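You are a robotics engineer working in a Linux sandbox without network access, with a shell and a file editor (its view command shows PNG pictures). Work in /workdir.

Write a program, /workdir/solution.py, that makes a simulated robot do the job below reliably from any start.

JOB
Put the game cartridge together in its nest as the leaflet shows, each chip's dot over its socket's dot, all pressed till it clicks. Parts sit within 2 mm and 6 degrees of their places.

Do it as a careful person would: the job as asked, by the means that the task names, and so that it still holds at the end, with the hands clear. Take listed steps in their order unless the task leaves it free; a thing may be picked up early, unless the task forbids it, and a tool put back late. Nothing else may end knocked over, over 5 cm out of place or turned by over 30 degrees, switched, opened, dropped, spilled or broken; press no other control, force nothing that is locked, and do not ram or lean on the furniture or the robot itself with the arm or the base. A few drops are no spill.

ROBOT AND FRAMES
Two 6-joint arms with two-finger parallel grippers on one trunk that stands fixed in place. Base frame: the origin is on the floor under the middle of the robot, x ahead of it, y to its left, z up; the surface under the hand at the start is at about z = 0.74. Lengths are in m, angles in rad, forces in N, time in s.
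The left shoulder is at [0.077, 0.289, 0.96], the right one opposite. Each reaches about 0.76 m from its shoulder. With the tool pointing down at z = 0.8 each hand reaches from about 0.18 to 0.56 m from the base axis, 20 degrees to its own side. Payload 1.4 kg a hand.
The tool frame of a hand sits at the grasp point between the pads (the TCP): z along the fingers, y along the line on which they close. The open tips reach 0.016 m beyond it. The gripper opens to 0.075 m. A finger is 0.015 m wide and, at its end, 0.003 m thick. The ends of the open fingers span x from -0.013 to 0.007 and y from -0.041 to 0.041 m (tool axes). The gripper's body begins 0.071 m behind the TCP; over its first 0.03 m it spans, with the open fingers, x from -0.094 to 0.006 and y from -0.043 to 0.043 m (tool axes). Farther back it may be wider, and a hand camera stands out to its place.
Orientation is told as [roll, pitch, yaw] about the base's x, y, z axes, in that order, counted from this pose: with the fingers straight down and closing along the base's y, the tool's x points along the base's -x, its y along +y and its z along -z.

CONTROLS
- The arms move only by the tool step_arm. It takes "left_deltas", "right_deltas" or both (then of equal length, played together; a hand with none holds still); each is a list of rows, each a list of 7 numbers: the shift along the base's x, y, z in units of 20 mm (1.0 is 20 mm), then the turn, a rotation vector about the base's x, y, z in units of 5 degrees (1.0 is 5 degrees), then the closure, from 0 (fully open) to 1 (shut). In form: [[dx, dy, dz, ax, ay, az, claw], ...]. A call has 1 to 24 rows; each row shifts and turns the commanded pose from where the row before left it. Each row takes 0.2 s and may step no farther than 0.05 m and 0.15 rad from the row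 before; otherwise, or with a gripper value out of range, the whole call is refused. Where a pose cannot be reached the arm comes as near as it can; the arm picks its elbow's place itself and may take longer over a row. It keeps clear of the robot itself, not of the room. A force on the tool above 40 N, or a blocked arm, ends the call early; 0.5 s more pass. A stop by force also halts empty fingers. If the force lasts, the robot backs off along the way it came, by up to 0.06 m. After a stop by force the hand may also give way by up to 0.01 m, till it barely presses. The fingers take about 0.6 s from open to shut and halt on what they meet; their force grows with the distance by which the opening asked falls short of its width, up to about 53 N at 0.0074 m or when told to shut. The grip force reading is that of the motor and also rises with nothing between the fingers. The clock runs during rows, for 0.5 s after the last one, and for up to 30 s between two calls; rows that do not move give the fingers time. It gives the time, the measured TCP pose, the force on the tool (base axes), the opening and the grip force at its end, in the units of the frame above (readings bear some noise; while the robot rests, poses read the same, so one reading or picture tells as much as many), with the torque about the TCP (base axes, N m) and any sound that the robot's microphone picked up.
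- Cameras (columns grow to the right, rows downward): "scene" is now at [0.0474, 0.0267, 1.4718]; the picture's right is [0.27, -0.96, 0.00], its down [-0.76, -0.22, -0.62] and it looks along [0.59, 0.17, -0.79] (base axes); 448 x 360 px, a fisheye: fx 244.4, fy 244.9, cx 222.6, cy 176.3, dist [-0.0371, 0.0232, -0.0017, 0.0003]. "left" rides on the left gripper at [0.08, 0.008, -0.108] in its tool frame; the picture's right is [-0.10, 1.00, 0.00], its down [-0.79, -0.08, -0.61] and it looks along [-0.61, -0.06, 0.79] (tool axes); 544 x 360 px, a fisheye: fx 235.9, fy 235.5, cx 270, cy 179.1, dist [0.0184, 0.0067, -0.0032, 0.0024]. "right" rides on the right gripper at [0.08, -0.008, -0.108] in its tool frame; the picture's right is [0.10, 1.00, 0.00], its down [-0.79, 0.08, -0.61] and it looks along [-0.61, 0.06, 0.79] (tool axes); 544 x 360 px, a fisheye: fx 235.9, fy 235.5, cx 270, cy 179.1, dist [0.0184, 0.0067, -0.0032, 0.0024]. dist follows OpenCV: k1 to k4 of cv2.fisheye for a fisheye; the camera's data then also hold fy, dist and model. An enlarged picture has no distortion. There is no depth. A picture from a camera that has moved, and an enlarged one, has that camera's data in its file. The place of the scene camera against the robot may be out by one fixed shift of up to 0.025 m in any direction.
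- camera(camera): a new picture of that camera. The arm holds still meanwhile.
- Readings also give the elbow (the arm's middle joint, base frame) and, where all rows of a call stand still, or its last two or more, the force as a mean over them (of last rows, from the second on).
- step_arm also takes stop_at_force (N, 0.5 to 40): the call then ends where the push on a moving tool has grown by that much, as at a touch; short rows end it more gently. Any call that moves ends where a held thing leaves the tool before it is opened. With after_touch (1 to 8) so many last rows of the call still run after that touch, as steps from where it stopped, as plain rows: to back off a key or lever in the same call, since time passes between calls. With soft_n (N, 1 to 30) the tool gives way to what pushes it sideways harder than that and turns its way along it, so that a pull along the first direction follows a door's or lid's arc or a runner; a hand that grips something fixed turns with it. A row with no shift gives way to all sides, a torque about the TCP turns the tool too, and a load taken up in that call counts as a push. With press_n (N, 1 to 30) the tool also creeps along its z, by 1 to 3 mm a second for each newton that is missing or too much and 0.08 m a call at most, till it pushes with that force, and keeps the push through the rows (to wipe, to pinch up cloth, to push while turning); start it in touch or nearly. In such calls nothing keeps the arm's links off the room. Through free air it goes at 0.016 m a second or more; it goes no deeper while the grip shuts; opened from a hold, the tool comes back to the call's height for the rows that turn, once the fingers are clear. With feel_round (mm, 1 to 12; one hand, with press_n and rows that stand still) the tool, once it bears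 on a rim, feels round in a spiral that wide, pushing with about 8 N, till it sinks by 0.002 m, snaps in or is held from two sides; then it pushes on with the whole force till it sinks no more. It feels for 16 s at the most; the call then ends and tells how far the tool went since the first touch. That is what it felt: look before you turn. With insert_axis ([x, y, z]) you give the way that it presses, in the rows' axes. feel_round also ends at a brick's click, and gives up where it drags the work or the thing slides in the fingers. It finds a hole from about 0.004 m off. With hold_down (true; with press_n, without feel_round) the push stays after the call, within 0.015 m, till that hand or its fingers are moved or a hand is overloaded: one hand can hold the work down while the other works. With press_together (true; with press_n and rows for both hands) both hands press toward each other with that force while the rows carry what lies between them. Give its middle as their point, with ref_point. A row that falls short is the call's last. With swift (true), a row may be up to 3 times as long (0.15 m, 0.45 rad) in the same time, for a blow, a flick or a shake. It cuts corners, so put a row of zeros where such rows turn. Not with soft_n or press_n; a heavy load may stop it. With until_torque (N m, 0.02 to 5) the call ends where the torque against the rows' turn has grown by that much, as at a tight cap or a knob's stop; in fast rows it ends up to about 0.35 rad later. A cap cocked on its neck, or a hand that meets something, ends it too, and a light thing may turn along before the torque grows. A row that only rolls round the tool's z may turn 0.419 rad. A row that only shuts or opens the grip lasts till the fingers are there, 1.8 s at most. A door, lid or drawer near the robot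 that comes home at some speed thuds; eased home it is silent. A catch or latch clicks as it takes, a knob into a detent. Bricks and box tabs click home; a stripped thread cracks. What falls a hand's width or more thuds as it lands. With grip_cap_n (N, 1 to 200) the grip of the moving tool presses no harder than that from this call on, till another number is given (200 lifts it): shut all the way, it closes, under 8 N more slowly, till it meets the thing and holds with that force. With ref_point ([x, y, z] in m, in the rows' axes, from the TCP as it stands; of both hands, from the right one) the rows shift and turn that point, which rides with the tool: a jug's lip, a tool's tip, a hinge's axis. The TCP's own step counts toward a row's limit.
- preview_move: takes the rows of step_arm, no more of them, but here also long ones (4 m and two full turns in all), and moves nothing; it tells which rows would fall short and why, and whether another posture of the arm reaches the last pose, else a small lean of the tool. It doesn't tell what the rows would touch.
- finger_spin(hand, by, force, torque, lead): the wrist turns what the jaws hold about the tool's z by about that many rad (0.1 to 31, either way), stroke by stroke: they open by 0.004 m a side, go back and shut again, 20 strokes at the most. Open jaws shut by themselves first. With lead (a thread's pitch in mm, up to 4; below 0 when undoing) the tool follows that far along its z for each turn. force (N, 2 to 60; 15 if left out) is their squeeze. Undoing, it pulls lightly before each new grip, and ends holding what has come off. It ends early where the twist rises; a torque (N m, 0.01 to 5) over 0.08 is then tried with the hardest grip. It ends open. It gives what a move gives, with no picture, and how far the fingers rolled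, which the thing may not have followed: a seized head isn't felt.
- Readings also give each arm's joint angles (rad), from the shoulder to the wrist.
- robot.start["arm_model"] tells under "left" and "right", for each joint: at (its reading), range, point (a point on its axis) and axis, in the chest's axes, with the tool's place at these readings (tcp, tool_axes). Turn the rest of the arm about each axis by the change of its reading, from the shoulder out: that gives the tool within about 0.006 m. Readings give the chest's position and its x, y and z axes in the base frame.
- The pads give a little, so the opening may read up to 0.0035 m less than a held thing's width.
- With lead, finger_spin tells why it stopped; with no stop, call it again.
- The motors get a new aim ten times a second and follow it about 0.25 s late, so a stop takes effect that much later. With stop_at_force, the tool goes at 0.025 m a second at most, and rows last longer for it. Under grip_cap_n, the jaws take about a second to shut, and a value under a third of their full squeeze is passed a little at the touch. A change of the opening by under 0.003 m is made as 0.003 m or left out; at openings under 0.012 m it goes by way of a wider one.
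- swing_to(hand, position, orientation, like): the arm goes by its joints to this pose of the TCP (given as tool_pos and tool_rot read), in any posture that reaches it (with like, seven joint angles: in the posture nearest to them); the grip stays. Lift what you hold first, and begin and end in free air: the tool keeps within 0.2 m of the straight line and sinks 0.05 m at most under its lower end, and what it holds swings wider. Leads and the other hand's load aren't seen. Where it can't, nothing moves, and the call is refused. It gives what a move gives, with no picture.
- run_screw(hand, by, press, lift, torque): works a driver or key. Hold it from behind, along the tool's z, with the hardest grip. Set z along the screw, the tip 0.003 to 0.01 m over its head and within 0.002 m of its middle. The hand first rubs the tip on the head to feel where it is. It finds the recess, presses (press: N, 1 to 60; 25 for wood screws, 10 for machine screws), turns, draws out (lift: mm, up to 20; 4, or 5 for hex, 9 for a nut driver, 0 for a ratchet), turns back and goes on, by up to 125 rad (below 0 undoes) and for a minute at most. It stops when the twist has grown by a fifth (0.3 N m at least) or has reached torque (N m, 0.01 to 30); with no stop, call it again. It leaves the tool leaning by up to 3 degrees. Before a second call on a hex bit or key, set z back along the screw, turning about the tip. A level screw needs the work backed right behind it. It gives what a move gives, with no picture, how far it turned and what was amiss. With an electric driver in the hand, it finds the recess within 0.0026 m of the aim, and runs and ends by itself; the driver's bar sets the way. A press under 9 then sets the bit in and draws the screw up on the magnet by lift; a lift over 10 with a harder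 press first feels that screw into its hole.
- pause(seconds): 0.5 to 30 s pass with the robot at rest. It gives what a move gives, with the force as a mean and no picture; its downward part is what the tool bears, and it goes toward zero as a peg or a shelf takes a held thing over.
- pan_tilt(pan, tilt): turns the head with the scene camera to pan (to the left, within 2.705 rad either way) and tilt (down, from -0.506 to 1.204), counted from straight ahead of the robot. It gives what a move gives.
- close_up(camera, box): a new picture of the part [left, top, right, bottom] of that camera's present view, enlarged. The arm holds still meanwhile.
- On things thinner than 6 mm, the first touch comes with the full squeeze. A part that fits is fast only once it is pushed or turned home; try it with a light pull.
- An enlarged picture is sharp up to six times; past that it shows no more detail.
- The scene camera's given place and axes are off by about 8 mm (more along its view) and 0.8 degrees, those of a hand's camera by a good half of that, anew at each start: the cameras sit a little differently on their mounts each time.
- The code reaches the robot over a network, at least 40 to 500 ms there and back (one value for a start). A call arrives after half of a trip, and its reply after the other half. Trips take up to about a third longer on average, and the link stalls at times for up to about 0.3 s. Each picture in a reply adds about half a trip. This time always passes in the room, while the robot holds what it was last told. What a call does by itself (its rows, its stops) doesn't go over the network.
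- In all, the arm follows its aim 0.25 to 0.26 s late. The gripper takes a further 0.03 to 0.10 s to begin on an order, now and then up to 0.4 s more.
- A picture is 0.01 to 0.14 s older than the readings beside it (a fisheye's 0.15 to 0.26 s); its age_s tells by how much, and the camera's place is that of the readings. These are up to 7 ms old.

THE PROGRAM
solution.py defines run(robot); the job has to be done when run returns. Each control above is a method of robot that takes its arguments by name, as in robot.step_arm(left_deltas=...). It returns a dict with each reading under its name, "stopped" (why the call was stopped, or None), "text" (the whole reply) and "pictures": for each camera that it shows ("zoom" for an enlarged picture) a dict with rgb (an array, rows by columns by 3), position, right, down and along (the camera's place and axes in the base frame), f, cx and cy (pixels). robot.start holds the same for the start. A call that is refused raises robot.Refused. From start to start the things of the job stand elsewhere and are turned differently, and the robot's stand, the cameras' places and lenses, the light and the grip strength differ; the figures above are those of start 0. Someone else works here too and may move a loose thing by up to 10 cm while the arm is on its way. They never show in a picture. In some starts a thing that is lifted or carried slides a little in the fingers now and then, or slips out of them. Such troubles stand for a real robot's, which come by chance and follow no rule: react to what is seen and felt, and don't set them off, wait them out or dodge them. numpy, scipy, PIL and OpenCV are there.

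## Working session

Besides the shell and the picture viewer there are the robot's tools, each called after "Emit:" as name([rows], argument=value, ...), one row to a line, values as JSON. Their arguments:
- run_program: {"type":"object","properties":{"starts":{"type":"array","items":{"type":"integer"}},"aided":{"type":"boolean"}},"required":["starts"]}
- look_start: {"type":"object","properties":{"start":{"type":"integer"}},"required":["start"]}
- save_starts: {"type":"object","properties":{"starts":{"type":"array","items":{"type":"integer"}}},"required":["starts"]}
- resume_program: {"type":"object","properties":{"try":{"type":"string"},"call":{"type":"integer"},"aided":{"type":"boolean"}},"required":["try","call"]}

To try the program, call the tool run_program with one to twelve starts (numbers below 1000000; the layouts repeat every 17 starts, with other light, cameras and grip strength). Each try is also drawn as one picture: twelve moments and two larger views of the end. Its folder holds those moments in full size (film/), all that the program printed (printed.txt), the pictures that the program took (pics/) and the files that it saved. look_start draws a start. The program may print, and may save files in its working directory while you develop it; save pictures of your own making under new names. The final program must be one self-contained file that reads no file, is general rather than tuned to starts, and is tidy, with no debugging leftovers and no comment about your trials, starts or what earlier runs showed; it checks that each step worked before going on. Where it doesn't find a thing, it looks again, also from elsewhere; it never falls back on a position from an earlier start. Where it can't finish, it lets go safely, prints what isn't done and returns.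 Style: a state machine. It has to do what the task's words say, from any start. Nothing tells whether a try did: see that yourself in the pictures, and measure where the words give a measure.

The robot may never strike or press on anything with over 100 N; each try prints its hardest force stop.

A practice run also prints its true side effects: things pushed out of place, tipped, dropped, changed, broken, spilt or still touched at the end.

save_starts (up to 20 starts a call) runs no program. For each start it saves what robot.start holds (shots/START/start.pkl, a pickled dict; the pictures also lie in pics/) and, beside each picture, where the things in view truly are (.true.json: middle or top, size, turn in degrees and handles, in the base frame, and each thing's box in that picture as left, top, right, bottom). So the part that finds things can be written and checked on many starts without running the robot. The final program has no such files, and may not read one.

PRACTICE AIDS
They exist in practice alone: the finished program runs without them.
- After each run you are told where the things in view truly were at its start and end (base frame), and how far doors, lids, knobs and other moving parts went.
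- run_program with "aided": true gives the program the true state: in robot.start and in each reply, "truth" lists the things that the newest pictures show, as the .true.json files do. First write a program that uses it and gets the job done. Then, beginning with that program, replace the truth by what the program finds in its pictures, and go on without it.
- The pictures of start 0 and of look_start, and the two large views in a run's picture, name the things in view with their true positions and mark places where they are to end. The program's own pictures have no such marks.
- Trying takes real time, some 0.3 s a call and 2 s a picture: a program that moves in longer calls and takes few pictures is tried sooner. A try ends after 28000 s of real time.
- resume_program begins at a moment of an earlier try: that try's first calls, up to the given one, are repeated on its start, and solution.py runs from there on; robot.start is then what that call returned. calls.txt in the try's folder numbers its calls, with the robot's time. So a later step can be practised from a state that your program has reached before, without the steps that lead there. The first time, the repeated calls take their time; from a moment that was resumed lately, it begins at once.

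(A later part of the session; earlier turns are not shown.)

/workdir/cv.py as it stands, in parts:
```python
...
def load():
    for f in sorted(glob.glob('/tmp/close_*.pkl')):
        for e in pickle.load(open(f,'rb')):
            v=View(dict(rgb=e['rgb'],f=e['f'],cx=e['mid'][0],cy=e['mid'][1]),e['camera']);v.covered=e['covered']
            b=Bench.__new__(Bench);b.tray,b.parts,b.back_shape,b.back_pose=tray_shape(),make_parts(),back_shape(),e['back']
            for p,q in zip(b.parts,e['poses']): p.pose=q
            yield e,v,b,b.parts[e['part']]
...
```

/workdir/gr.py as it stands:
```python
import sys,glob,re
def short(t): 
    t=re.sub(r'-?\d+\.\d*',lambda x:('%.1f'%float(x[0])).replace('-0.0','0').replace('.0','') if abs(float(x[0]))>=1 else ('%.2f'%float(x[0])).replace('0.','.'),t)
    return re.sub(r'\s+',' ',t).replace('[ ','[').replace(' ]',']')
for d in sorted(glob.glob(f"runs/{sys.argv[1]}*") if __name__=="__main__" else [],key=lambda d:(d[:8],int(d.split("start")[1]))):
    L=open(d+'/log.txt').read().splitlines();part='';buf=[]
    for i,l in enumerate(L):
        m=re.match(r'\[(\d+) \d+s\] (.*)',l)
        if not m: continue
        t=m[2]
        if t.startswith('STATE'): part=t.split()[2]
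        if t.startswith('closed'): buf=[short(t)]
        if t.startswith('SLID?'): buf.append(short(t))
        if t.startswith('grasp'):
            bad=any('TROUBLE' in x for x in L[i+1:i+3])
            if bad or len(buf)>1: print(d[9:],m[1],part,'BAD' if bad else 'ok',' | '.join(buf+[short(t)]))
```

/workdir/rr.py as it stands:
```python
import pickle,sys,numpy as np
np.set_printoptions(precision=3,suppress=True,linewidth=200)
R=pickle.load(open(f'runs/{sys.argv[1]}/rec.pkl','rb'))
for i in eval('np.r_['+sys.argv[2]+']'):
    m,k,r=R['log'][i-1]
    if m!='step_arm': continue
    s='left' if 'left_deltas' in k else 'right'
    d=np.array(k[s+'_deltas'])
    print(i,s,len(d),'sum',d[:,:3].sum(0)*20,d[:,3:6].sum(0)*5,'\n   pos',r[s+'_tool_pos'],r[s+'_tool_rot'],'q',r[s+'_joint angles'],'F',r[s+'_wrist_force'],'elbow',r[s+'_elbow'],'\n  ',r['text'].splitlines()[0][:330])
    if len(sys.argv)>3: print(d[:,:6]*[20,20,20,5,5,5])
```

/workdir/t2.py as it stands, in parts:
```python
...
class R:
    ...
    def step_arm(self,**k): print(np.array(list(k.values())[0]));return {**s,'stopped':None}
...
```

```bash
cd /workdir && cat gr2.py rz.py pv.py; python3 gr2.py tin 022; python3 gr2.py tin 024
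```

```text
import sys,glob,re
from gr import short
for d in sorted(sum((glob.glob(f'runs/{p}*') for p in sys.argv[2:]),[])):
    L=open(d+'/log.txt').read().splitlines();part='';out=None
    for i,l in enumerate(L):
        m=re.match(r'\[(\d+) \d+s\] (.*)',l)
        if not m: continue
        t=m[2];v=[[float(x) for x in b.replace(',',' ').split()] for b in re.findall(r'\[([-\d\s.e,+]+)\]',t)]
        f=lambda a:' '.join('%.1f'%x for x in a).replace('-0.0','0').replace('0.0','0').replace('0.','.')
        if t.startswith('STATE'): part=t.split()[2]
        if part!=sys.argv[1]: continue
        if t.startswith('route'): route=t.split()[1][0]+' y%d p%d'%(round(float(t.split()[3])),round(float(t.split()[4])))
        if t.startswith('closed'): print('\n'+d[7]+d[14:],m[1],route,'op',t.split()[1],'way',f(v[1][:3]),end='');out=1
        if out and 'reg q' in t: print(' reg',t.split()[3],f(v[0][:3]),end='');out=0
        if t.startswith('grasp'): print(' off',f(v[0][:3]),'moved',f(v[1][:3]),end='')
        if t.startswith('landed'): print(' | L',f(v[0][:3]),end='')
        if t.startswith('rest'): print(' R',f(v[0][:5]),end='')
        if t.startswith('TROUBLE'): print(' T',end='')
"python3 rz.py RUN sol calls partindex [half mm] [cols]: zoomed crops round a part, raw and with overlay"
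import sys,pickle,glob,cv2,numpy as np,importlib.util,io,contextlib
run=sys.argv[1];rec=pickle.load(open(f'runs/{run}/rec.pkl','rb'))
spec=importlib.util.spec_from_file_location('sol',sys.argv[2]);S=importlib.util.module_from_spec(spec);spec.loader.exec_module(S)
want=set(eval('np.r_['+sys.argv[3]+']').tolist());K=int(sys.argv[4]);H=float(sys.argv[5]) if len(sys.argv)>5 else 18;ims={};N=int(sys.argv[7]) if len(sys.argv)>7 else 380
FILES=sorted(glob.glob(f'runs/{run}/pics/*_zoom.png'),key=lambda f:int(f.split('/')[-1].split('_')[0]))
class End(BaseException):pass
class Rep:
    start=rec['start'];Refused=RuntimeError;k=0
    def __getattr__(s,m):
        def call(**kw):
            if s.k>=len(rec['log']) or s.k>max(want): raise End
            mm,_,r=rec['log'][s.k];s.k+=1
            if mm!=m: print('diverged',s.k,m,mm,file=sys.stderr);raise End
            r=dict(r);r['pictures']={c:{**p,'rgb':cv2.imread(FILES.pop(0))[...,::-1].copy()} for c,p in r['pictures'].items()}
            return r
        return call
def hook(b,v):
    p=b.parts[K]
    if S.STATE['n'] in want and p.pose is not None:
        c=v.project(p.top);h=H*v.focal/np.linalg.norm(p.top-v.camera[:3,3]);k=N/(2*h)
        im=cv2.warpAffine(v.rgb,np.array([[k,0,N/2-k*c[0]],[0,k,N/2-k*c[1]]]),(N,N),flags=cv2.INTER_CUBIC)
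        im=(255*(im/255)**0.75).astype(np.uint8)[...,::-1].copy()
        for q in (v.project(b.edges_of(v,p.shape,p.pose).points)-c)*k+N/2: cv2.circle(im,(int(q[0]*16),int(q[1]*16)),14,(0,0,255),-1,cv2.LINE_AA,4)
        cv2.putText(im,str(S.STATE['n']),(4,16),0,.5,(255,255,0),1);ims[S.STATE['n']]=im
S.STATE['draw']=hook
if hasattr(S.Hands,'take_best'):
    tb=S.Hands.take_best
    def g(self,*a):
        f=tb(self,*a);hook(self.bench,S.STATE['view']);return f
    S.Hands.take_best=g
try:
    with contextlib.redirect_stdout(io.StringIO()): S.run(Rep())
except End:pass
C=int(sys.argv[6]) if len(sys.argv)>6 else 4;L=list(ims.values());L+=[0*L[0]]*(-len(L)%C)
cv2.imwrite(sys.argv[8] if len(sys.argv)>8 else 'v/a.png',np.vstack([np.hstack(L[i:i+C]) for i in range(0,len(L),C)]))
"python3 pv.py RUN calls [cols size]: the raw pictures of these calls"
import sys,pickle,glob,cv2,numpy as np
run=sys.argv[1];rec=pickle.load(open(f'runs/{run}/rec.pkl','rb'));want=set(eval('np.r_['+sys.argv[2]+']').tolist())
F=sorted(glob.glob(f'runs/{run}/pics/*_zoom.png'),key=lambda f:int(f.split('/')[-1].split('_')[0]));L=[];N=int(sys.argv[4]) if len(sys.argv)>4 else 500;C=int(sys.argv[3]) if len(sys.argv)>3 else 3
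for i,(m,k,r) in enumerate(rec['log'],1):
    if 'zoom' in r['pictures']:
        f=F.pop(0)
        if i in want:
            im=cv2.resize(cv2.imread(f),(N,N),interpolation=cv2.INTER_AREA);im=(255*(im/255)**0.8).astype(np.uint8);cv2.putText(im,str(i),(4,16),0,.55,(255,255,0),1);L.append(im)
L+=[0*L[0]]*(-len(L)%C);cv2.imwrite('v/a.png',np.vstack([np.hstack(L[i:i+C]) for i in range(0,len(L),C)]))

210 311 l y-90 p10 op 17.1 way .6 0 -1.1 reg 122 -1.0 -.8 .6 off -.2 -.1 .9 moved .9 -.6 -.3 | L 0 -.3 1.4 R .1 -.4 .6 -.6 -.7 R 0 0 0 -.8 -.1
211 562 r y-89 p0 op 17.3 way 0 .2 .1 reg 113 -.1 -.2 -.1 off 0 1.6 .2 moved -.8 -.8 -.1 | L -.1 -.1 .8 R .1 -.1 .6 .7 .1 R .1 0 -.6 .5 0
212 290 r y90 p0 op 17.3 way 1.7 .5 0 reg 51 -.3 -.2 -.1 off .1 -1.2 -1.0 moved 1.4 0 1.0 | L -.1 .2 2.7 R -.1 -.1 1.6 .2 .1 R -.1 0 .1 .5 .2
214 382 r y91 p20 op 17.2 way -.6 -.8 -1.5 reg 118 .1 .1 .1 off -.1 .2 9.0 moved 0 -2.6 -9.3 T
214 403 r y91 p20 op 17.2 way -.1 .2 0 reg 119 .2 -.1 -.1 off 0 .7 1.2 moved .2 .7 -1.3 T
214 435 l y-90 p10 op 17.2 way -.3 -.4 -.1 reg 249 .2 .6 0 off 0 -1.0 -.3 moved -.3 .5 .8 | L 0 .6 1.6 R 0 -.4 .6 -.8 -.7 R 0 0 -.1 -.5 -.1
215 348 r y90 p0 op 17.5 way .1 -.2 -.9 reg 63 .3 .4 -.1 off 0 -.6 -.5 moved 0 .5 -.4 | L -.5 .5 .9 R .1 -.3 1.2 .6 .2 R 0 0 1.1 0 .2
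216 351 r y90 p10 op 17.7 way .6 .4 .2 reg 55 .3 -.2 -.1 off 0 .9 -.4 moved 1.9 0 0 T
216 371 r y-91 p10 op 17.5 way -.1 .5 -.1 reg 118 -.2 .4 -.2 off 0 .9 -9.4 moved 0 .3 8.8 T
216 385 r y88 p10 op 17.3 way -.4 -.6 -1.4 reg 88 .1 0 0 off -.2 -.1 -1.0 moved .3 0 -.1 | L .4 -.4 2.4 R .1 -.1 .9 .4 .2 R 0 0 -.3 .3 0
24 417 r y90 p0 op 17.4 way -.1 -.7 -.1 reg 54 0 -.4 .1 off -.1 -2.5 -.4 moved -.8 .3 .1 | L 0 -.3 2.0 R .4 -.1 .8 1.0 .2 R 0 0 -.5 .9 .1
26 305 r y91 p0 op 17.5 way -.5 -.9 -1.7 reg 52 -.1 .1 0 off -.1 -.7 -.6 moved 0 .1 -.5 | L -.5 .7 1.5 R -.2 -.1 1.2 .3 .1 R -.2 0 1.3 0 .2
417 308 r y-89 p0 op 17.4 way 0 .5 .2 reg 102 -.1 .4 0 off -.1 1.6 -.1 moved -.4 -.6 .1 | L 0 .1 .1 R .3 .1 1.0 .4 -.1 R 0 0 1.5 .2 .1
418 285 r y90 p10 op 17.3 way -.3 0 0 reg 79 .2 -.1 0 off .1 2.3 -.2 moved .8 -2.0 -.2 | L 0 -.1 2.2 R .2 -.2 1.1 .7 .2 R 0 0 -.3 .8 .1
419 286 r y90 p0 op 17.5 way .6 -.8 .2 reg 56 1.6 -.2 0 off 0 -1.5 -.4 moved 2.1 .4 .2 | L -.3 .9 .1 R .3 .1 .9 .3 .1 R .1 0 0 .2 .1
421 386 r y90 p0 op 17.4 way -.7 -.7 -.8 reg 64 .1 .1 0 off .1 -.6 -.7 moved -1.1 .1 -.3 | L .1 .3 1.5 R .4 .2 1.0 .2 .2 R .1 0 -.4 .5 .1
422 428 r y90 p20 op 17.1 way 0 -1.0 .2 reg 128 .3 -.2 -.4 off 0 -1.9 .4 moved .1 .7 -.2 T T T T | L .6 -.8 3.4 | L -.2 -.2 2.0 R -1.7 -.1 1.9 .8 .6 T R -5.6 4.0 1.9 1.4 7.2 T T
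422 553 l y0 p20 op 0.0 way .3 .4 .1 T reg 2023 .1 .6 -.4 T R -6.0 .7 2.0 -3.8 4.8
422 571 l y-89 p25 op 0.0 way 1.9 -.5 1.7 T reg 2060 .6 .9 -.4 T T T
423 318 r y90 p0 op 17.4 way .4 -.3 .2 reg 59 .1 0 -.2 off 0 -.3 -.4 moved 0 0 -.2 | L -.3 .1 .8 R -.2 -.2 1.6 .6 .1 R -.1 0 .9 .1 .2
424 310 r y90 p0 op 17.5 way .2 -.4 .1 reg 57 .4 -.3 .1 off .1 -2.0 -.2 moved .4 .6 .2 | L -.3 .8 .8 R -.1 .1 .9 .1 .1 R -.1 0 .1 .4 .2
425 311 l y-90 p15 op 17.3 way .5 -2.7 0 reg 101 .1 0 -.2 off -.6 2.2 -.1 moved 2.6 -5.3 -.1 | L -.7 .5 1.6 R -.4 0 .1 -3.7 .1 R -.2 2.7 2.6 -5.1 -.8 T R -.2 2.6 2.0 -2.8 -3.7
425 362 l y-91 p15 op 17.3 way .4 .1 .1 reg 1539 -.5 -.3 -.2 off .1 3.3 .7 moved .5 -3.0 .1 | L -.4 -.1 .7 R -.2 -.3 .4 -1.0 -.3 R .3 0 2.2 1.0 -.2
426 383 r y0 p10 op 19.1 way -.2 -.1 -.4 reg 132 .1 .1 -.1 off -.7 0 -.9 moved .4 -.3 -.3 | L -.8 -.4 .4 R -.8 0 1.7 1.5 0 R .3 .1 2.0 -1.3 1.7 T R .9 -.1 1.9 1.5 -.4 R .8 .5 3.1 -1.6 .3 T
426 471 l y-90 p0 op 19.5 way -.1 -.1 .1 reg 1472 -.2 .1 -.4 off 0 1.1 .2 moved .2 -.3 -.3
426 504 l y-90 p0 op 17.5 way 1.0 -1.2 .2 reg 269 .3 .6 .4 off -.3 -.3 -.3 moved .5 -.9 .6 | L 0 -.3 .9 R 0 .2 1.9 -1.4 -.1 R 0 0 -.3 -.8 -.1
427 348 l y-90 p10 op 17.2 way -.1 .8 -.1 reg 121 -.2 .2 .1 off -.1 3.0 .4 moved -1.4 -1.0 .2 | L -.7 .3 1.7 R -1.8 .3 -.1 -1.2 .4 T
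427 382 l y-90 p-10 op 0.0 way -.8 -.1 -.8 T reg 2204 -.9 2.4 -.3 R -.3 -.7 5.9 .1 -.6 T R -4.1 -4.7 2.9 -2.5 1.0 T T R -.1 -.6 1.8 .4 0 R -6.0 -.9 2.9 2.8 -2.8 T R -5.1 -3.0 3.8 -.7 -2.2 T T R .7 -.2 .2 -1.0 .3 R -5.7 .7 4.1 1.5 -7.5 T T
427 529 r y90 p20 op 13.8 way 1.6 .3 -.1 T reg 1867 .5 -.7 -.4 T T
428 481 r y90 p0 op 17.4 way -.3 .1 0 reg 59 -.1 .1 -.3 off .2 .2 .1 moved -.6 .5 -.2 | L 1.1 1.6 2.9 | L 1.0 .6 2.9 | L -.3 .6 .1 R .4 .1 .6 1.1 -.3 R .2 0 1.0 -.5 .2
```

```bash
cd /workdir && cat > rel.py <<'E'
import sys,glob,re,pickle,numpy as np
np.set_printoptions(precision=1,suppress=True,linewidth=200)
for d in sorted(sum((glob.glob(f'runs/{p}*') for p in sys.argv[2:]),[])):
    rec=pickle.load(open(d+'/rec.pkl','rb'))['log'];part=''
    for l in open(d+'/log.txt'):
        m=re.match(r'\[(\d+) \d+s\] (.*)',l)
        if not m: continue
        t=m[2]
        if t.startswith('STATE'): part=t.split()[2];st=t.split()[1]
        if part==sys.argv[1] and t.startswith('let go') and st=='insert':
            n=int(m[1]);side=[k for k in rec[n-1][1] if k.endswith('_deltas')][0][:-7]
            R=[rec[i][2] for i in range(n-4,n+1)]  # sink, picture, push0, open, rise
            P=[1e3*np.array(r[side+'_tool_pos']) for r in R];F=[np.array(r[side+'_wrist_force']) for r in R]
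            print(d[7]+d[14:],n,side[0],'Fsink',F[0],'F0',F[2],'Fopen',F[3],'d0',P[2]-P[0],'dopen',P[3]-P[2],'op %.1f'%(1e3*R[2][side+'_gripper_width']),'grip',R[2][side+'_finger_force'])
E
python3 rel.py tin 022 024; python3 rr.py 024_start28 274:280 | cut -c1-250
```

```text
274 left 2 sum [-4.258  5.469 -8.7  ] [0.499 0.803 1.751] 
   pos [0.3558, -0.142, 0.7906] [-0.15, -0.21, 0.042] q [0.941, 1.072, 0.0, 0.956, 0.873, 1.66, 0.956] F [2.3, -4.7, -0.2] elbow [0.208, 0.0959, 1.086] 
   time_s: 334.3
276 left 2 sum [ 1.619 -1.572  6.687] [ 0.193 -0.164 -0.662] 
   pos [0.3561, -0.1434, 0.7933] [-0.155, -0.213, 0.042] q [0.942, 1.066, 0.0, 0.955, 0.873, 1.66, 0.956] F [-2.4, 3.7, -0.5] elbow [0.2081, 0.097, 1.0882] 
   time_s: 335.8
278 left 2 sum [0. 0. 0.] [0. 0. 0.] 
   pos [0.3595, -0.1473, 0.8025] [-0.167, -0.22, 0.046] q [0.941, 1.065, 0.0, 0.923, 0.892, 1.658, 0.956] F [0.1, -0.7, 0.1] elbow [0.2081, 0.097, 1.0882] 
   time_s: 338.6
279 left 2 sum [0. 0. 0.] [0. 0. 0.] 
   pos [0.3596, -0.1469, 0.8023] [-0.167, -0.22, 0.046] q [0.941, 1.065, 0.0, 0.925, 0.89, 1.658, 0.956] F [-1.6, 1.6, -0.7] elbow [0.2081, 0.097, 1.0882] 
   time_s: 340.0Traceback (most recent call last):
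  File "/workdir/rel.py", line 13, in <module>
    P=[1e3*np.array(r[side+'_tool_pos']) for r in R];F=[np.array(r[side+'_wrist_force']) for r in R]
                    ~^^^^^^^^^^^^^^^^^^
KeyError: 'left_tool_pos'
```

```bash
cd /workdir && sed -i 's/R=\[rec\[i\]\[2\] for i in range(n-4,n+1)\].*/R=[r[2] for r in rec[:n+1] if r[0]=="step_arm"][-4:];R.insert(1,R[0])/' rel.py && python3 rel.py tin 022 024
```

```text
210 327 l Fsink [-2.2  0.7  2.9] F0 [-0.8  0.2  0. ] Fopen [ 1.7 -1.2  0.2] d0 [0.5 0.3 0.5] dopen [-0.1 -0.4  0. ] op 17.1 grip 31.0
211 581 r Fsink [-3.3 -2.2  1.2] F0 [1.2 0.2 1.2] Fopen [ 2.6  1.8 -0.7] d0 [0.1 0.6 0.4] dopen [0. 0. 0.] op 17.3 grip 27.9
212 306 r Fsink [-2.  -1.8  3.4] F0 [-1.5  0.   1.8] Fopen [-1.5 -0.5 -0.3] d0 [ 0.2 -0.3  0.8] dopen [0.1 0.  0. ] op 17.3 grip 26.9
214 457 l Fsink [-3.   2.1  2.4] F0 [-4.1  1.6  0.7] Fopen [-4.7  2.4 -1.2] d0 [0.  0.2 0.8] dopen [-0.1  0.1  0.1] op 17.2 grip 29.4
215 368 r Fsink [-2.2 -2.5  1.9] F0 [-2.9 -4.4 -1. ] Fopen [ 1.9  2.1 -0.5] d0 [1.  0.9 2. ] dopen [0.2 0.4 0.2] op 17.5 grip 28.7
216 401 r Fsink [-0.1 -0.1  2.2] F0 [ 1.8  1.2 -0.4] Fopen [ 1.5  0.5 -0.4] d0 [-0.1  0.4  0.3] dopen [-0.1 -0.1  0. ] op 17.3 grip 26.0
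24 436 r Fsink [-6.5 -2.1  2.7] F0 [-1.9 -0.4  0.7] Fopen [-0.2  0.8 -0.2] d0 [0.3 0.1 0.9] dopen [-0.9  0.3  0.2] op 17.4 grip 25.9
26 324 r Fsink [ 0.6 -0.9  0.9] F0 [-0.9 -1.3  0. ] Fopen [-0.1  1.2 -0.9] d0 [ 0.  -0.2  0.6] dopen [ 0.3 -0.1  0.1] op 17.5 grip 28.7
417 327 r Fsink [-0.6 -2.4  2.2] F0 [-2.5 -1.2  0.6] Fopen [-2.  -1.3 -0.9] d0 [ 0.2 -0.2  0.5] dopen [0.2 0.5 0. ] op 17.4 grip 31.0
418 305 r Fsink [-1.5 -2.6  1.9] F0 [-1.4 -2.6  0.9] Fopen [-2.  -1.2  0.1] d0 [0.3 0.1 0.5] dopen [-0.1  0.   0. ] op 17.3 grip 26.3
419 308 r Fsink [-0.3 -0.5  0.6] F0 [ 1.3 -0.2  0.4] Fopen [2.5 2.2 0.2] d0 [0.  0.5 0.3] dopen [ 0.1 -0.2 -0.1] op 17.5 grip 29.0
421 403 r Fsink [-3.1 -1.7  2.3] F0 [0.6 1.6 1. ] Fopen [-2.6 -2.1 -0.8] d0 [0.4 0.7 0.3] dopen [-1.2 -0.8 -0.1] op 17.4 grip 31.8
422 527 r Fsink [-4.  -2.1  2.5] F0 [-0.6  0.2  0. ] Fopen [ 0.5 -0.8 -1. ] d0 [ 0.2 -0.2  0.4] dopen [-0.9  0.9  0.1] op 17.1 grip 30.1
423 353 r Fsink [-2.3 -2.1  1.7] F0 [-2.5 -2.7 -1.1] Fopen [-2.5 -3.3 -0.5] d0 [-0.7  0.2  1. ] dopen [ 0.3 -0.3  0.1] op 17.4 grip 26.6
424 331 r Fsink [-1.8 -2.5  2.1] F0 [-1.1 -1.4  0. ] Fopen [-1.4  0.7  0.6] d0 [ 0.6 -0.1  0.7] dopen [-0.1  0.2  0. ] op 17.5 grip 27.1
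425 328 l Fsink [-2.9  1.6  3.5] F0 [-0.8  1.1 -0.5] Fopen [-0.7  0.5 -0.9] d0 [ 0.5 -0.2  0.8] dopen [ 0.  -0.1  0. ] op 17.3 grip 28.4
425 379 l Fsink [-1.1  0.4  2.1] F0 [-1.3  1.6  0.4] Fopen [-1.8  0.8  0.1] d0 [0.3 0.  0.8] dopen [ 0.1 -0.1  0.1] op 17.3 grip 29.1
426 413 r Fsink [-4.6 -3.2  1.7] F0 [-3.5 -3.2  0.2] Fopen [ 0.   1.2 -0.8] d0 [1.7 2.  3.4] dopen [-1.1 -0.8  0.2] op 19.1 grip 25.9
426 520 l Fsink [-1.8  1.1  1.3] F0 [-0.6 -0.3  0.1] Fopen [ 1.1 -0.8  0.2] d0 [-0.3 -1.1  0.1] dopen [-0.1 -0.1  0. ] op 17.5 grip 31.2
427 370 l Fsink [-2.1  0.7  3.3] F0 [-2.3  0.8 -0.8] Fopen [-0.4  0.   0.1] d0 [0.1 0.  0.5] dopen [-0.4  0.   0.4] op 17.2 grip 30.8
428 572 r Fsink [-4.7 -4.2  1.1] F0 [3.6 3.9 0.9] Fopen [ 0.1 -0.1  1.1] d0 [0.7 0.1 0.3] dopen [-0.6  0.3  0.7] op 17.4 grip 26.4
```

```bash
cd /workdir && sed -n '364,374p' runs/024_start27/calls.txt | cut -c1-260; python3 - <<'E'
import pickle
rec=pickle.load(open('/workdir/runs/024_start27/rec.pkl','rb'))['log']
for i in range(366,372):
    m,k,r=rec[i-1];print(i,m,k if m!='step_arm' else {a:([[round(x,3) for x in row] for row in b] if isinstance(b,list) else b) for a,b in k.items()})
print(rec[369][2]['text'])
E
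python3 pv.py 024_start27 349,368,372 3 520
```

```text
364 387.5 s step_arm
365 388.5 s step_arm
366 388.6 s close_up
367 390.4 s step_arm
368 390.4 s close_up
369 391.8 s step_arm
370 392.9 s step_arm
371 394.6 s step_arm
372 394.6 s close_up
373 397.0 s step_arm
374 397.1 s close_up
366 close_up {'camera': 'left', 'box': [180, 55, 360, 235]}
367 step_arm {'left_deltas': [[-0.299, 0.098, -0.637, 0.106, 0.397, -0.007, 1.0], [-0.039, 0.025, -0.092, 0.031, 0.048, 0.0, 1.0], [-0.039, 0.026, -0.092, 0.031, 0.048, -0.0, 1.0], [-0.04, 0.026, -0.092, 0.031, 0.048, 0.0, 1.0], [0.0, 0.0, 0.0, 0.0, 0.0, 0.0, 1.0]]}
368 close_up {'camera': 'left', 'box': [180, 55, 360, 235]}
369 step_arm {'left_deltas': [[0.253, -0.17, 0.601, -0.208, -0.303, 0.018, 1.0], [0.0, 0.0, 0.0, 0.0, 0.0, 0.0, 1.0], [0.0, 0.0, 0.0, 0.0, 0.0, 0.0, 1.0]]}
370 step_arm {'left_deltas': [[0.0, 0.0, 0.0, 0.0, 0.0, 0.0, 0.627], [0.0, 0.0, 0.0, 0.0, 0.0, 0.0, 0.627]]}
371 step_arm {'left_deltas': [[0.346, -0.237, 0.942, -0.251, -0.382, -0.0, 0.627], [-0.016, 0.011, 0.402, 0.0, 0.0, 0.0, 0.627], [-0.106, 0.069, 0.015, 0.094, 0.144, 0.0, 0.627], [-0.003, 0.002, 0.101, -0.0, -0.0, 0.0, 0.627], [0.0, 0.0, 0.0, 0.0, 0.0, 0.0, 0.627]]}
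time_s: 392.9
left_tool_pos: [0.3924, 0.0893, 0.7816]
left_tool_rot: [-0.046, -0.173, -1.485]
left_wrist_force: [-0.4, 0.0, 0.1]
left_mean force: [-0.4, -0.06, -0.46]
left_moment: [-0.01, 0.0, 0.04]
left_gripper_width: 0.0282
left_finger_force: 0.1
left_joint angles: [0.583, 0.702, 0.0, 1.676, 0.695, 1.407, -0.901]
left_elbow: [0.2189, 0.195, 1.162]
right_tool_pos: [0.2736, -0.4039, 0.9488]
right_tool_rot: [-0.016, -0.021, 0.054]
right_wrist_force: [1.4, -0.9, 0.6]
right_mean force: [0.77, 0.01, -0.21]
right_moment: [-0.05, -0.02, -0.03]
right_gripper_width: 0.075
right_finger_force: 0.1
right_joint angles: [-0.372, 0.003, 0.0, 1.943, 1.169, 1.576, -0.426]
right_elbow: [0.0801, -0.3082, 1.2241]
left joints allow a turn about the tool's z of: [1.047, -3.142]
chest position: [-0.0002, -0.0002, 0.96]
chest axes: [[1.0, 0.0, 0.0], [0.0, 1.0, 0.0], [0.0, 0.0, 1.0]]
head pan, tilt: [-0.002, 1.082]
```

View /workdir/v/a.png

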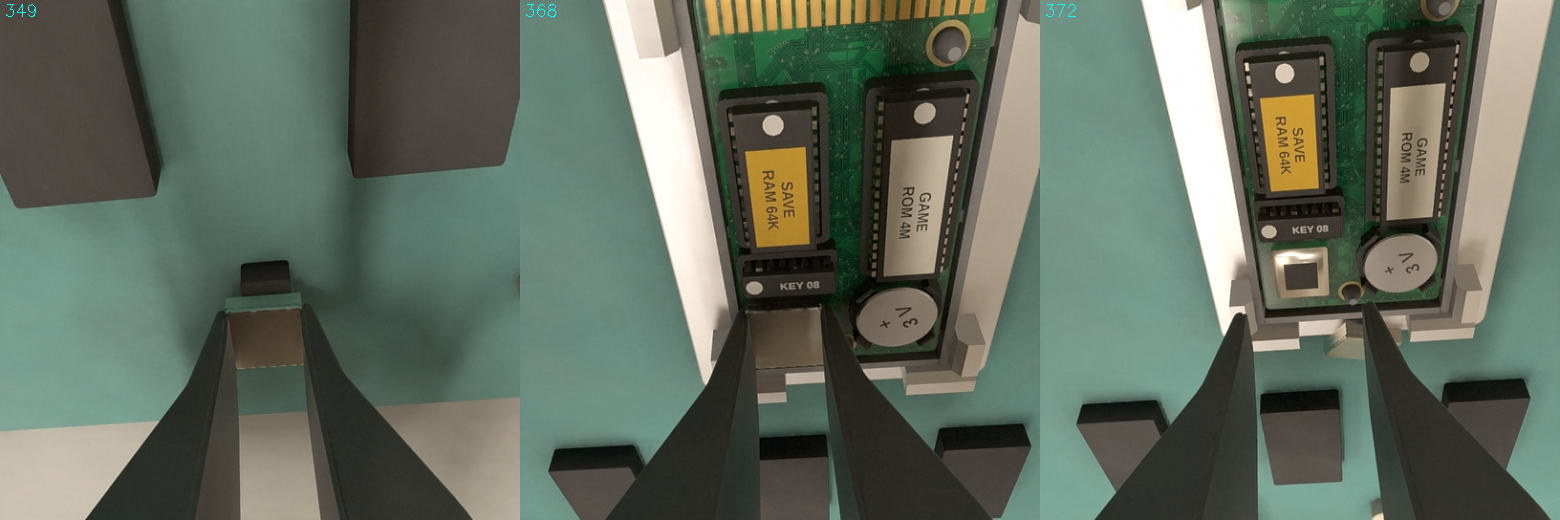

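```bash
cd /workdir && cat > solution.py <<'E'
def run(robot):
    def pic(): robot.close_up(camera="left", box=[225, 110, 315, 200])
    def rd(r): print(r["time_s"], r["left_tool_pos"], r["left_gripper_width"], r["left_finger_force"], r["left_wrist_force"], r["stopped"], [l for l in r["text"].splitlines() if l.startswith("heard")])
    pic()
    rd(robot.step_arm(left_deltas=[[0,0,0,0,0,0,0.6267]]*2))
    pic()
    rd(robot.step_arm(left_deltas=[[0.346, -0.237, 0.942, -0.251, -0.382, -0.0, 0.6267], [-0.016, 0.011, 0.402, 0.0, 0.0, 0.0, 0.6267], [-0.106, 0.069, 0.015, 0.094, 0.144, 0.0, 0.6267], [-0.003, 0.002, 0.101, -0.0, -0.0, 0.0, 0.6267], [0.0, 0.0, 0.0, 0.0, 0.0, 0.0, 0.6267]]))
    robot.close_up(camera="left", box=[180, 55, 360, 235])
E
```

```text
(no output)
```

Emit:
resume_program(try="024_start27", call=369)

```text
start 27: the program ran to its end; ended at 395 s after 5 calls; force stops 0; side effects: none; picture: runs/025_start27/film.png
truly, at the start (base frame, m): cartridge board middle [0.445, 0.25, 0.763], turned 90.0 degrees; game chip middle [0.46, -0.015, 0.762], turned -90.0 degrees; save chip middle [0.39, -0.015, 0.762], turned 90.0 degrees; lock chip middle [0.32, -0.015, 0.762], turned 0.0 degrees; coin cell middle [0.425, -0.08, 0.759], turned -90.0 degrees; tin shield middle [0.355, -0.08, 0.759], turned -90.0 degrees; cartridge front shell middle [0.309, 0.304, 0.754], turned -36.0 degrees; cartridge back shell middle [0.41, 0.11, 0.76], turned -90.0 degrees; teal job tray middle [0.375, 0.11, 0.767], turned -90.0 degrees; white parts box inner wall middle [0.322, -0.6, 0.741], turned to 0.0 degrees (shut 90.0, open 0.0); white parts box wall top middle [0.322, -0.625, 0.741], turned to -0.0 degrees (shut 90.0, open 0.0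); white parts box front wall middle [0.322, -0.651, 0.741], turned to -0.0 degrees (shut 90.0, open 0.0); leaflet middle [0.63, 0.11, 0.873], turned -90.0 degrees; white parts box right front ear middle [0.213, -0.648, 0.741], turned to -0.0 degrees (shut 90.0, open 0.0); white parts box left front ear middle [0.431, -0.648, 0.741], turned to -0.0 degrees (shut 90.0, open 0.0); white parts box middle [0.322, -0.75, 0.741], turned -180.0 degrees
truly, at the end (base frame, m): cartridge board middle [0.409, 0.111, 0.763], turned -90.0 degrees; game chip middle [0.423, 0.119, 0.766], turned -89.0 degrees; save chip middle [0.396, 0.124, 0.766], turned -90.0 degrees; lock chip middle [0.396, 0.099, 0.766], turned -90.0 degrees; coin cell middle [0.422, 0.083, 0.764], turned 113.0 degrees; tin shield middle [0.395, 0.083, 0.766], turned -90.0 degrees; cartridge front shell middle [0.309, 0.304, 0.754], turned -36.0 degrees; cartridge back shell middle [0.409, 0.111, 0.76], turned -90.0 degrees; teal job tray middle [0.375, 0.11, 0.767], turned -90.0 degrees; leaflet middle [0.63, 0.11, 0.873], turned -90.0 degrees; white parts box inner wall middle [0.322, -0.6, 0.741], turned to 0.0 degrees (shut 90.0, open 0.0); white parts box wall top middle [0.322, -0.625, 0.741], turned to -0.0 degrees (shut 90.0, open 0.0); white parts box front wall middle [0.322, -0.651, 0.741], turned to -0.0 degrees (shut 90.0, open 0.0); white parts box right front ear middle [0.213, -0.648, 0.741], turned to -0.0 degrees (shut 90.0, open 0.0); white parts box left front ear middle [0.431, -0.648, 0.741], turned to -0.0 degrees (shut 90.0, open 0.0); white parts box middle [0.322, -0.75, 0.741], turned -180.0 degrees
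truly, parts that move: white parts box inner wall turns from 90 (shut) to 0 (open) degrees: 0 at the start, 0 to 0 on the way, 0 at the end; white parts box wall top turns from 90 (shut) to 0 (open) degrees: -0 at the start, -0 to -0 on the way, -0 at the end; white parts box front wall turns from 90 (shut) to 0 (open) degrees: -0 at the start, -0 to -0 on the way, -0 at the end; white parts box right front ear turns from 90 (shut) to 0 (open) degrees: -0 at the start, -0 to -0 on the way, -0 at the end; white parts box left front ear turns from 90 (shut) to 0 (open) degrees: -0 at the start, -0 to -0 on the way, -0 at the end; white parts box right side turns from 90 (shut) to 0 (open) degrees: 0 at the start, 0 to 0 on the way, 0 at the end
393.1 [0.3925, 0.0894, 0.7817] 0.0282 0.1 [0.4, 0.3, 0.3] None []
394.8 [0.3929, 0.089, 0.7995] 0.0282 0.0 [-0.4, -0.6, -1.7] None []
```

```bash
cd /workdir && python3 - <<'E'
import pickle
rec=pickle.load(open('/workdir/runs/024_start27/rec.pkl','rb'))['log']
c=rec[369][1]['left_deltas'][0][6];print(rec[369][1])
open('/workdir/solution.py','w').write(f'''
def run(robot):
    def rd(r): return "%.1f z%.1f w%.1f"%(r["time_s"], 1e3*r["left_tool_pos"][2], 1e3*r["left_gripper_width"])+(r["stopped"] or "")+"".join(l for l in r["text"].splitlines() if l.startswith("heard"))
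    for k in range(40):
        a=robot.step_arm(left_deltas=[[0,0,0,0,0,0,{c!r}]]*2)
        if k==0: robot.close_up(camera="left", box=[180, 55, 360, 235])
        b=robot.step_arm(left_deltas=[[0,0,0,0,0,0,1]]*2, grip_cap_n=30)
        print(k,rd(b),end=" | ")
        if b["left_gripper_width"]<0.015: break
    robot.close_up(camera="left", box=[180, 55, 360, 235])
''')
E
```

```text
{'left_deltas': [[0.0, 0.0, 0.0, 0.0, 0.0, 0.0, 0.6266666666666667], [0.0, 0.0, 0.0, 0.0, 0.0, 0.0, 0.6266666666666667]]}
```

Emit:
resume_program(try="024_start27", call=369)

```text
start 27: the program ran to its end; ended at 395 s after 4 calls; force stops 0; side effects: none; picture: runs/026_start27/film.png
truly, at the start (base frame, m): cartridge board middle [0.445, 0.25, 0.763], turned 90.0 degrees; game chip middle [0.46, -0.015, 0.762], turned -90.0 degrees; save chip middle [0.39, -0.015, 0.762], turned 90.0 degrees; lock chip middle [0.32, -0.015, 0.762], turned 0.0 degrees; coin cell middle [0.425, -0.08, 0.759], turned -90.0 degrees; tin shield middle [0.355, -0.08, 0.759], turned -90.0 degrees; cartridge front shell middle [0.309, 0.304, 0.754], turned -36.0 degrees; cartridge back shell middle [0.41, 0.11, 0.76], turned -90.0 degrees; teal job tray middle [0.375, 0.11, 0.767], turned -90.0 degrees; white parts box inner wall middle [0.322, -0.6, 0.741], turned to 0.0 degrees (shut 90.0, open 0.0); white parts box wall top middle [0.322, -0.625, 0.741], turned to -0.0 degrees (shut 90.0, open 0.0); white parts box front wall middle [0.322, -0.651, 0.741], turned to -0.0 degrees (shut 90.0, open 0.0); leaflet middle [0.63, 0.11, 0.873], turned -90.0 degrees; white parts box right front ear middle [0.213, -0.648, 0.741], turned to -0.0 degrees (shut 90.0, open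 0.0); white parts box left front ear middle [0.431, -0.648, 0.741], turned to -0.0 degrees (shut 90.0, open 0.0); white parts box middle [0.322, -0.75, 0.741], turned -180.0 degrees
truly, at the end (base frame, m): cartridge board middle [0.409, 0.111, 0.763], turned -90.0 degrees; game chip middle [0.423, 0.119, 0.766], turned -89.0 degrees; save chip middle [0.396, 0.124, 0.766], turned -90.0 degrees; lock chip middle [0.396, 0.099, 0.766], turned -91.0 degrees; coin cell middle [0.422, 0.083, 0.764], turned 113.0 degrees; tin shield middle [0.413, 0.043, 0.755], turned 157.0 degrees; cartridge front shell middle [0.309, 0.304, 0.754], turned -36.0 degrees; cartridge back shell middle [0.409, 0.111, 0.76], turned -90.0 degrees; teal job tray middle [0.375, 0.11, 0.767], turned -90.0 degrees; leaflet middle [0.63, 0.11, 0.873], turned -90.0 degrees; white parts box inner wall middle [0.322, -0.6, 0.741], turned to 0.0 degrees (shut 90.0, open 0.0); white parts box wall top middle [0.322, -0.625, 0.741], turned to -0.0 degrees (shut 90.0, open 0.0); white parts box front wall middle [0.322, -0.651, 0.741], turned to -0.0 degrees (shut 90.0, open 0.0); white parts box right front ear middle [0.213, -0.648, 0.741], turned to -0.0 degrees (shut 90.0, open 0.0); white parts box left front ear middle [0.431, -0.648, 0.741], turned to -0.0 degrees (shut 90.0, open 0.0); white parts box middle [0.322, -0.75, 0.741], turned -180.0 degrees
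truly, parts that move: white parts box inner wall turns from 90 (shut) to 0 (open) degrees: 0 at the start, 0 to 0 on the way, 0 at the end; white parts box wall top turns from 90 (shut) to 0 (open) degrees: -0 at the start, -0 to -0 on the way, -0 at the end; white parts box front wall turns from 90 (shut) to 0 (open) degrees: -0 at the start, -0 to -0 on the way, -0 at the end; white parts box right front ear turns from 90 (shut) to 0 (open) degrees: -0 at the start, -0 to -0 on the way, -0 at the end; white parts box left front ear turns from 90 (shut) to 0 (open) degrees: -0 at the start, -0 to -0 on the way, -0 at the end
0 394.8 z781.8 w0.9 |
```

```bash
cd /workdir && cat > solution.py <<'E'
import numpy as np
def run(robot):
    rng=np.random.default_rng(1)
    def rd(r): return "w%.1f"%(1e3*r["left_gripper_width"])+(r["stopped"] or "")+"".join(l for l in r["text"].splitlines() if l.startswith("heard"))
    for k in range(60):
        a=robot.step_arm(left_deltas=[[0,0,0,0,0,0,0.6267+rng.uniform(-.01,.01)]]*2)
        b=robot.step_arm(left_deltas=[[0,0,0,0,0,0,1]]*2, grip_cap_n=30)
        print(k,rd(b),end=" | ")
        if b["left_gripper_width"]<0.015: break
    robot.close_up(camera="left", box=[180, 55, 360, 235])
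E
```

```text
(no output)
```

Emit:
resume_program(try="024_start27", call=369)

```text
start 27: the program ran to its end; ended at 395 s after 3 calls; force stops 0; side effects: none; picture: runs/027_start27/film.png
truly, at the start (base frame, m): cartridge board middle [0.445, 0.25, 0.763], turned 90.0 degrees; game chip middle [0.46, -0.015, 0.762], turned -90.0 degrees; save chip middle [0.39, -0.015, 0.762], turned 90.0 degrees; lock chip middle [0.32, -0.015, 0.762], turned 0.0 degrees; coin cell middle [0.425, -0.08, 0.759], turned -90.0 degrees; tin shield middle [0.355, -0.08, 0.759], turned -90.0 degrees; cartridge front shell middle [0.309, 0.304, 0.754], turned -36.0 degrees; cartridge back shell middle [0.41, 0.11, 0.76], turned -90.0 degrees; teal job tray middle [0.375, 0.11, 0.767], turned -90.0 degrees; white parts box inner wall middle [0.322, -0.6, 0.741], turned to 0.0 degrees (shut 90.0, open 0.0); white parts box wall top middle [0.322, -0.625, 0.741], turned to -0.0 degrees (shut 90.0, open 0.0); white parts box front wall middle [0.322, -0.651, 0.741], turned to -0.0 degrees (shut 90.0, open 0.0); leaflet middle [0.63, 0.11, 0.873], turned -90.0 degrees; white parts box right front ear middle [0.213, -0.648, 0.741], turned to -0.0 degrees (shut 90.0, open 0.0); white parts box left front ear middle [0.431, -0.648, 0.741], turned to -0.0 degrees (shut 90.0, open 0.0); white parts box middle [0.322, -0.75, 0.741], turned -180.0 degrees
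truly, at the end (base frame, m): cartridge board middle [0.409, 0.111, 0.763], turned -90.0 degrees; game chip middle [0.423, 0.119, 0.766], turned -89.0 degrees; save chip middle [0.396, 0.124, 0.766], turned -90.0 degrees; lock chip middle [0.396, 0.099, 0.766], turned -91.0 degrees; coin cell middle [0.422, 0.083, 0.764], turned 113.0 degrees; tin shield middle [0.413, 0.043, 0.755], turned 157.0 degrees; cartridge front shell middle [0.309, 0.304, 0.754], turned -36.0 degrees; cartridge back shell middle [0.409, 0.111, 0.76], turned -90.0 degrees; teal job tray middle [0.375, 0.11, 0.767], turned -90.0 degrees; leaflet middle [0.63, 0.11, 0.873], turned -90.0 degrees; white parts box inner wall middle [0.322, -0.6, 0.741], turned to 0.0 degrees (shut 90.0, open 0.0); white parts box wall top middle [0.322, -0.625, 0.741], turned to -0.0 degrees (shut 90.0, open 0.0); white parts box front wall middle [0.322, -0.651, 0.741], turned to -0.0 degrees (shut 90.0, open 0.0); white parts box right front ear middle [0.213, -0.648, 0.741], turned to -0.0 degrees (shut 90.0, open 0.0); white parts box left front ear middle [0.431, -0.648, 0.741], turned to -0.0 degrees (shut 90.0, open 0.0); white parts box middle [0.322, -0.75, 0.741], turned -180.0 degrees
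truly, parts that move: white parts box inner wall turns from 90 (shut) to 0 (open) degrees: 0 at the start, 0 to 0 on the way, 0 at the end; white parts box wall top turns from 90 (shut) to 0 (open) degrees: -0 at the start, -0 to -0 on the way, -0 at the end; white parts box front wall turns from 90 (shut) to 0 (open) degrees: -0 at the start, -0 to -0 on the way, -0 at the end; white parts box right front ear turns from 90 (shut) to 0 (open) degrees: -0 at the start, -0 to -0 on the way, -0 at the end; white parts box left front ear turns from 90 (shut) to 0 (open) degrees: -0 at the start, -0 to -0 on the way, -0 at the end
0 w0.9 |
```

```bash
cd /workdir && cat > solution.py <<'E'
import numpy as np
def run(robot):
    rng=np.random.default_rng(1)
    def rd(r): return "w%.1f"%(1e3*r["left_gripper_width"])+(r["stopped"] or "")+"".join(l for l in r["text"].splitlines() if l.startswith("heard"))
    robot.close_up(camera="left", box=[225, 110, 315, 200])
    for k in range(60):
        a=robot.step_arm(left_deltas=[[0,0,0,0,0,0,0.6267+rng.uniform(-.01,.01)]]*2)
        b=robot.step_arm(left_deltas=[[0,0,0,0,0,0,1]]*2, grip_cap_n=30)
        print(k,rd(b),end=" | ")
        if b["left_gripper_width"]<0.015: break
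        if k%10==0: robot.close_up(camera="left", box=[225, 110, 315, 200])
    robot.close_up(camera="left", box=[180, 55, 360, 235])
E
```

```text
(no output)
```

Emit:
resume_program(try="024_start27", call=369)

```text
start 27: the program ran to its end; ended at 552 s after 128 calls; force stops 0; side effects: cart shield is still touched; picture: runs/028_start27/film.png
truly, at the start (base frame, m): cartridge board middle [0.445, 0.25, 0.763], turned 90.0 degrees; game chip middle [0.46, -0.015, 0.762], turned -90.0 degrees; save chip middle [0.39, -0.015, 0.762], turned 90.0 degrees; lock chip middle [0.32, -0.015, 0.762], turned 0.0 degrees; coin cell middle [0.425, -0.08, 0.759], turned -90.0 degrees; tin shield middle [0.355, -0.08, 0.759], turned -90.0 degrees; cartridge front shell middle [0.309, 0.304, 0.754], turned -36.0 degrees; cartridge back shell middle [0.41, 0.11, 0.76], turned -90.0 degrees; teal job tray middle [0.375, 0.11, 0.767], turned -90.0 degrees; white parts box inner wall middle [0.322, -0.6, 0.741], turned to 0.0 degrees (shut 90.0, open 0.0); white parts box wall top middle [0.322, -0.625, 0.741], turned to -0.0 degrees (shut 90.0, open 0.0); white parts box front wall middle [0.322, -0.651, 0.741], turned to -0.0 degrees (shut 90.0, open 0.0); leaflet middle [0.63, 0.11, 0.873], turned -90.0 degrees; white parts box right front ear middle [0.213, -0.648, 0.741], turned to -0.0 degrees (shut 90.0, open 0.0); white parts box left front ear middle [0.431, -0.648, 0.741], turned to -0.0 degrees (shut 90.0, open 0.0); white parts box middle [0.322, -0.75, 0.741], turned -180.0 degrees
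truly, at the end (base frame, m): cartridge board middle [0.41, 0.11, 0.763], turned -89.0 degrees; game chip middle [0.423, 0.118, 0.766], turned -89.0 degrees; save chip middle [0.396, 0.123, 0.766], turned -89.0 degrees; lock chip middle [0.397, 0.099, 0.766], turned -90.0 degrees; coin cell middle [0.423, 0.082, 0.764], turned 114.0 degrees; tin shield middle [0.396, 0.08, 0.765], turned -89.0 degrees; cartridge front shell middle [0.309, 0.304, 0.754], turned -36.0 degrees; cartridge back shell middle [0.41, 0.11, 0.76], turned -90.0 degrees; teal job tray middle [0.375, 0.11, 0.767], turned -90.0 degrees; leaflet middle [0.63, 0.11, 0.873], turned -90.0 degrees; white parts box inner wall middle [0.322, -0.6, 0.741], turned to 0.0 degrees (shut 90.0, open 0.0); white parts box wall top middle [0.322, -0.625, 0.741], turned to -0.0 degrees (shut 90.0, open 0.0); white parts box front wall middle [0.322, -0.651, 0.741], turned to -0.0 degrees (shut 90.0, open 0.0); white parts box right front ear middle [0.213, -0.648, 0.741], turned to -0.0 degrees (shut 90.0, open 0.0); white parts box left front ear middle [0.431, -0.648, 0.741], turned to -0.0 degrees (shut 90.0, open 0.0); white parts box middle [0.322, -0.75, 0.741], turned -180.0 degrees
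truly, parts that move: white parts box inner wall turns from 90 (shut) to 0 (open) degrees: 0 at the start, 0 to 0 on the way, 0 at the end; white parts box wall top turns from 90 (shut) to 0 (open) degrees: -0 at the start, -0 to -0 on the way, -0 at the end; white parts box front wall turns from 90 (shut) to 0 (open) degrees: -0 at the start, -0 to -0 on the way, -0 at the end; white parts box right front ear turns from 90 (shut) to 0 (open) degrees: -0 at the start, -0 to -0 on the way, -0 at the end; white parts box left front ear turns from 90 (shut) to 0 (open) degrees: -0 at the start, -0 to -0 on the way, -0 at the end
0 w17.4 | 1 w17.3 | 2 w17.4 | 3 w17.4 | 4 w17.3 | 5 w17.4 | 6 w17.3 | 7 w17.4 | 8 w17.3 | 9 w17.4 | 10 w17.3 | 11 w17.4 | 12 w17.3 | 13 w17.4 | 14 w17.4 | 15 w17.4 | 16 w17.3 | 17 w17.4 | 18 w17.3 | 19 w17.3 | 20 w17.3 | 21 w17.3 | 22 w17.4 | 23 w17.3 | 24 w17.3 | 25 w17.3 | 26 w17.0 | 27 w16.9 | 28 w17.0 | 29 w16.9 | 30 w16.9 | 31 w16.9 | 32 w16.9 | 33 w16.9 | 34 w17.0 | 35 w16.9 | 36 w17.0 | 37 w16.9 | 38 w17.0 | 39 w17.0 | 40 w16.9 | 41 w16.9 | 42 w16.9 | 43 w16.8 | 44 w16.8 | 45 w16.8 | 46 w16.8 | 47 w16.9 | 48 w16.9 | 49 w16.8 | 50 w16.9 | 51 w16.8 | 52 w16.9 | 53 w16.9 | 54 w16.9 | 55 w16.9 | 56 w16.8 | 57 w16.8 | 58 w16.9 | 59 w16.9 |
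```

```bash
cd /workdir && grep -c "SLID " runs/0{19,22,24}*/log.txt | grep -v ":0"; grep -h "SLID " runs/0{19,22,24}*/log.txt | cut -c1-90 | head -20; cat > solution.py <<'E'
import time
def run(robot):
    def rd(r): return "%.2f w%.1f"%(r["time_s"],1e3*r["left_gripper_width"])+(r["stopped"] or "")+"".join(l for l in r["text"].splitlines() if l.startswith("heard"))
    time.sleep(0.6)
    print(rd(robot.step_arm(left_deltas=[[0,0,0,0,0,0,0.6267]]*2)))
E
```

```text
runs/019_start13/log.txt:3
runs/019_start3/log.txt:1
runs/019_start9/log.txt:2
runs/022_start10/log.txt:1
runs/022_start11/log.txt:1
runs/022_start12/log.txt:1
runs/022_start4/log.txt:1
runs/024_start21/log.txt:1
runs/024_start22/log.txt:1
runs/024_start24/log.txt:1
runs/024_start26/log.txt:1
runs/024_start27/log.txt:1
runs/024_start28/log.txt:1
[512 551s] SLID [-0.09  0.   -0.76  0.04 -2.57 -0.02]
[515 554s] SLID [-0.07 -0.   -0.74  0.02 -2.84  0.2 ]
[517 555s] SLID [ 0.06  0.02  1.65 -0.08  5.48  0.59]
[273 341s] SLID [ 0.52 -0.03 -0.13  0.03 -7.58  0.15]
[299 334s] SLID [ 0.85 -0.05  0.61 -0.01  0.04 -0.03]
[576 667s] SLID [-0.81 -0.01  3.18 -0.   -2.36 -0.09]
[238 284s] SLID [ 0.09  0.05 -0.61  0.08 -2.57  0.19]
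[570 753s] SLID [-0.03 -0.01  1.37 -0.03  1.2   0.25]
[257 349s] SLID [ 0.24 -0.05 -0.37 -0.07 -4.35 -0.2 ]
[480 508s] SLID [-0.16 -0.11  3.84  0.29 -3.43 -0.25]
[347 384s] SLID [ 0.25 -0.03 -0.92  0.03 -2.74  0.07]
[441 553s] SLID [-0.29 -0.   -0.69 -0.32 -0.94 -1.28]
[266 316s] SLID [ 0.3  -0.   -0.93  0.13 -3.77  0.36]
[396 445s] SLID [0.66 0.02 1.26 0.07 6.57 0.55]
[289 316s] SLID [ 0.09  0.01 -0.59  0.   -4.02  0.02]
[488 618s] SLID [ 0.1  -0.   -0.8  -0.03 -1.88 -0.08]
```

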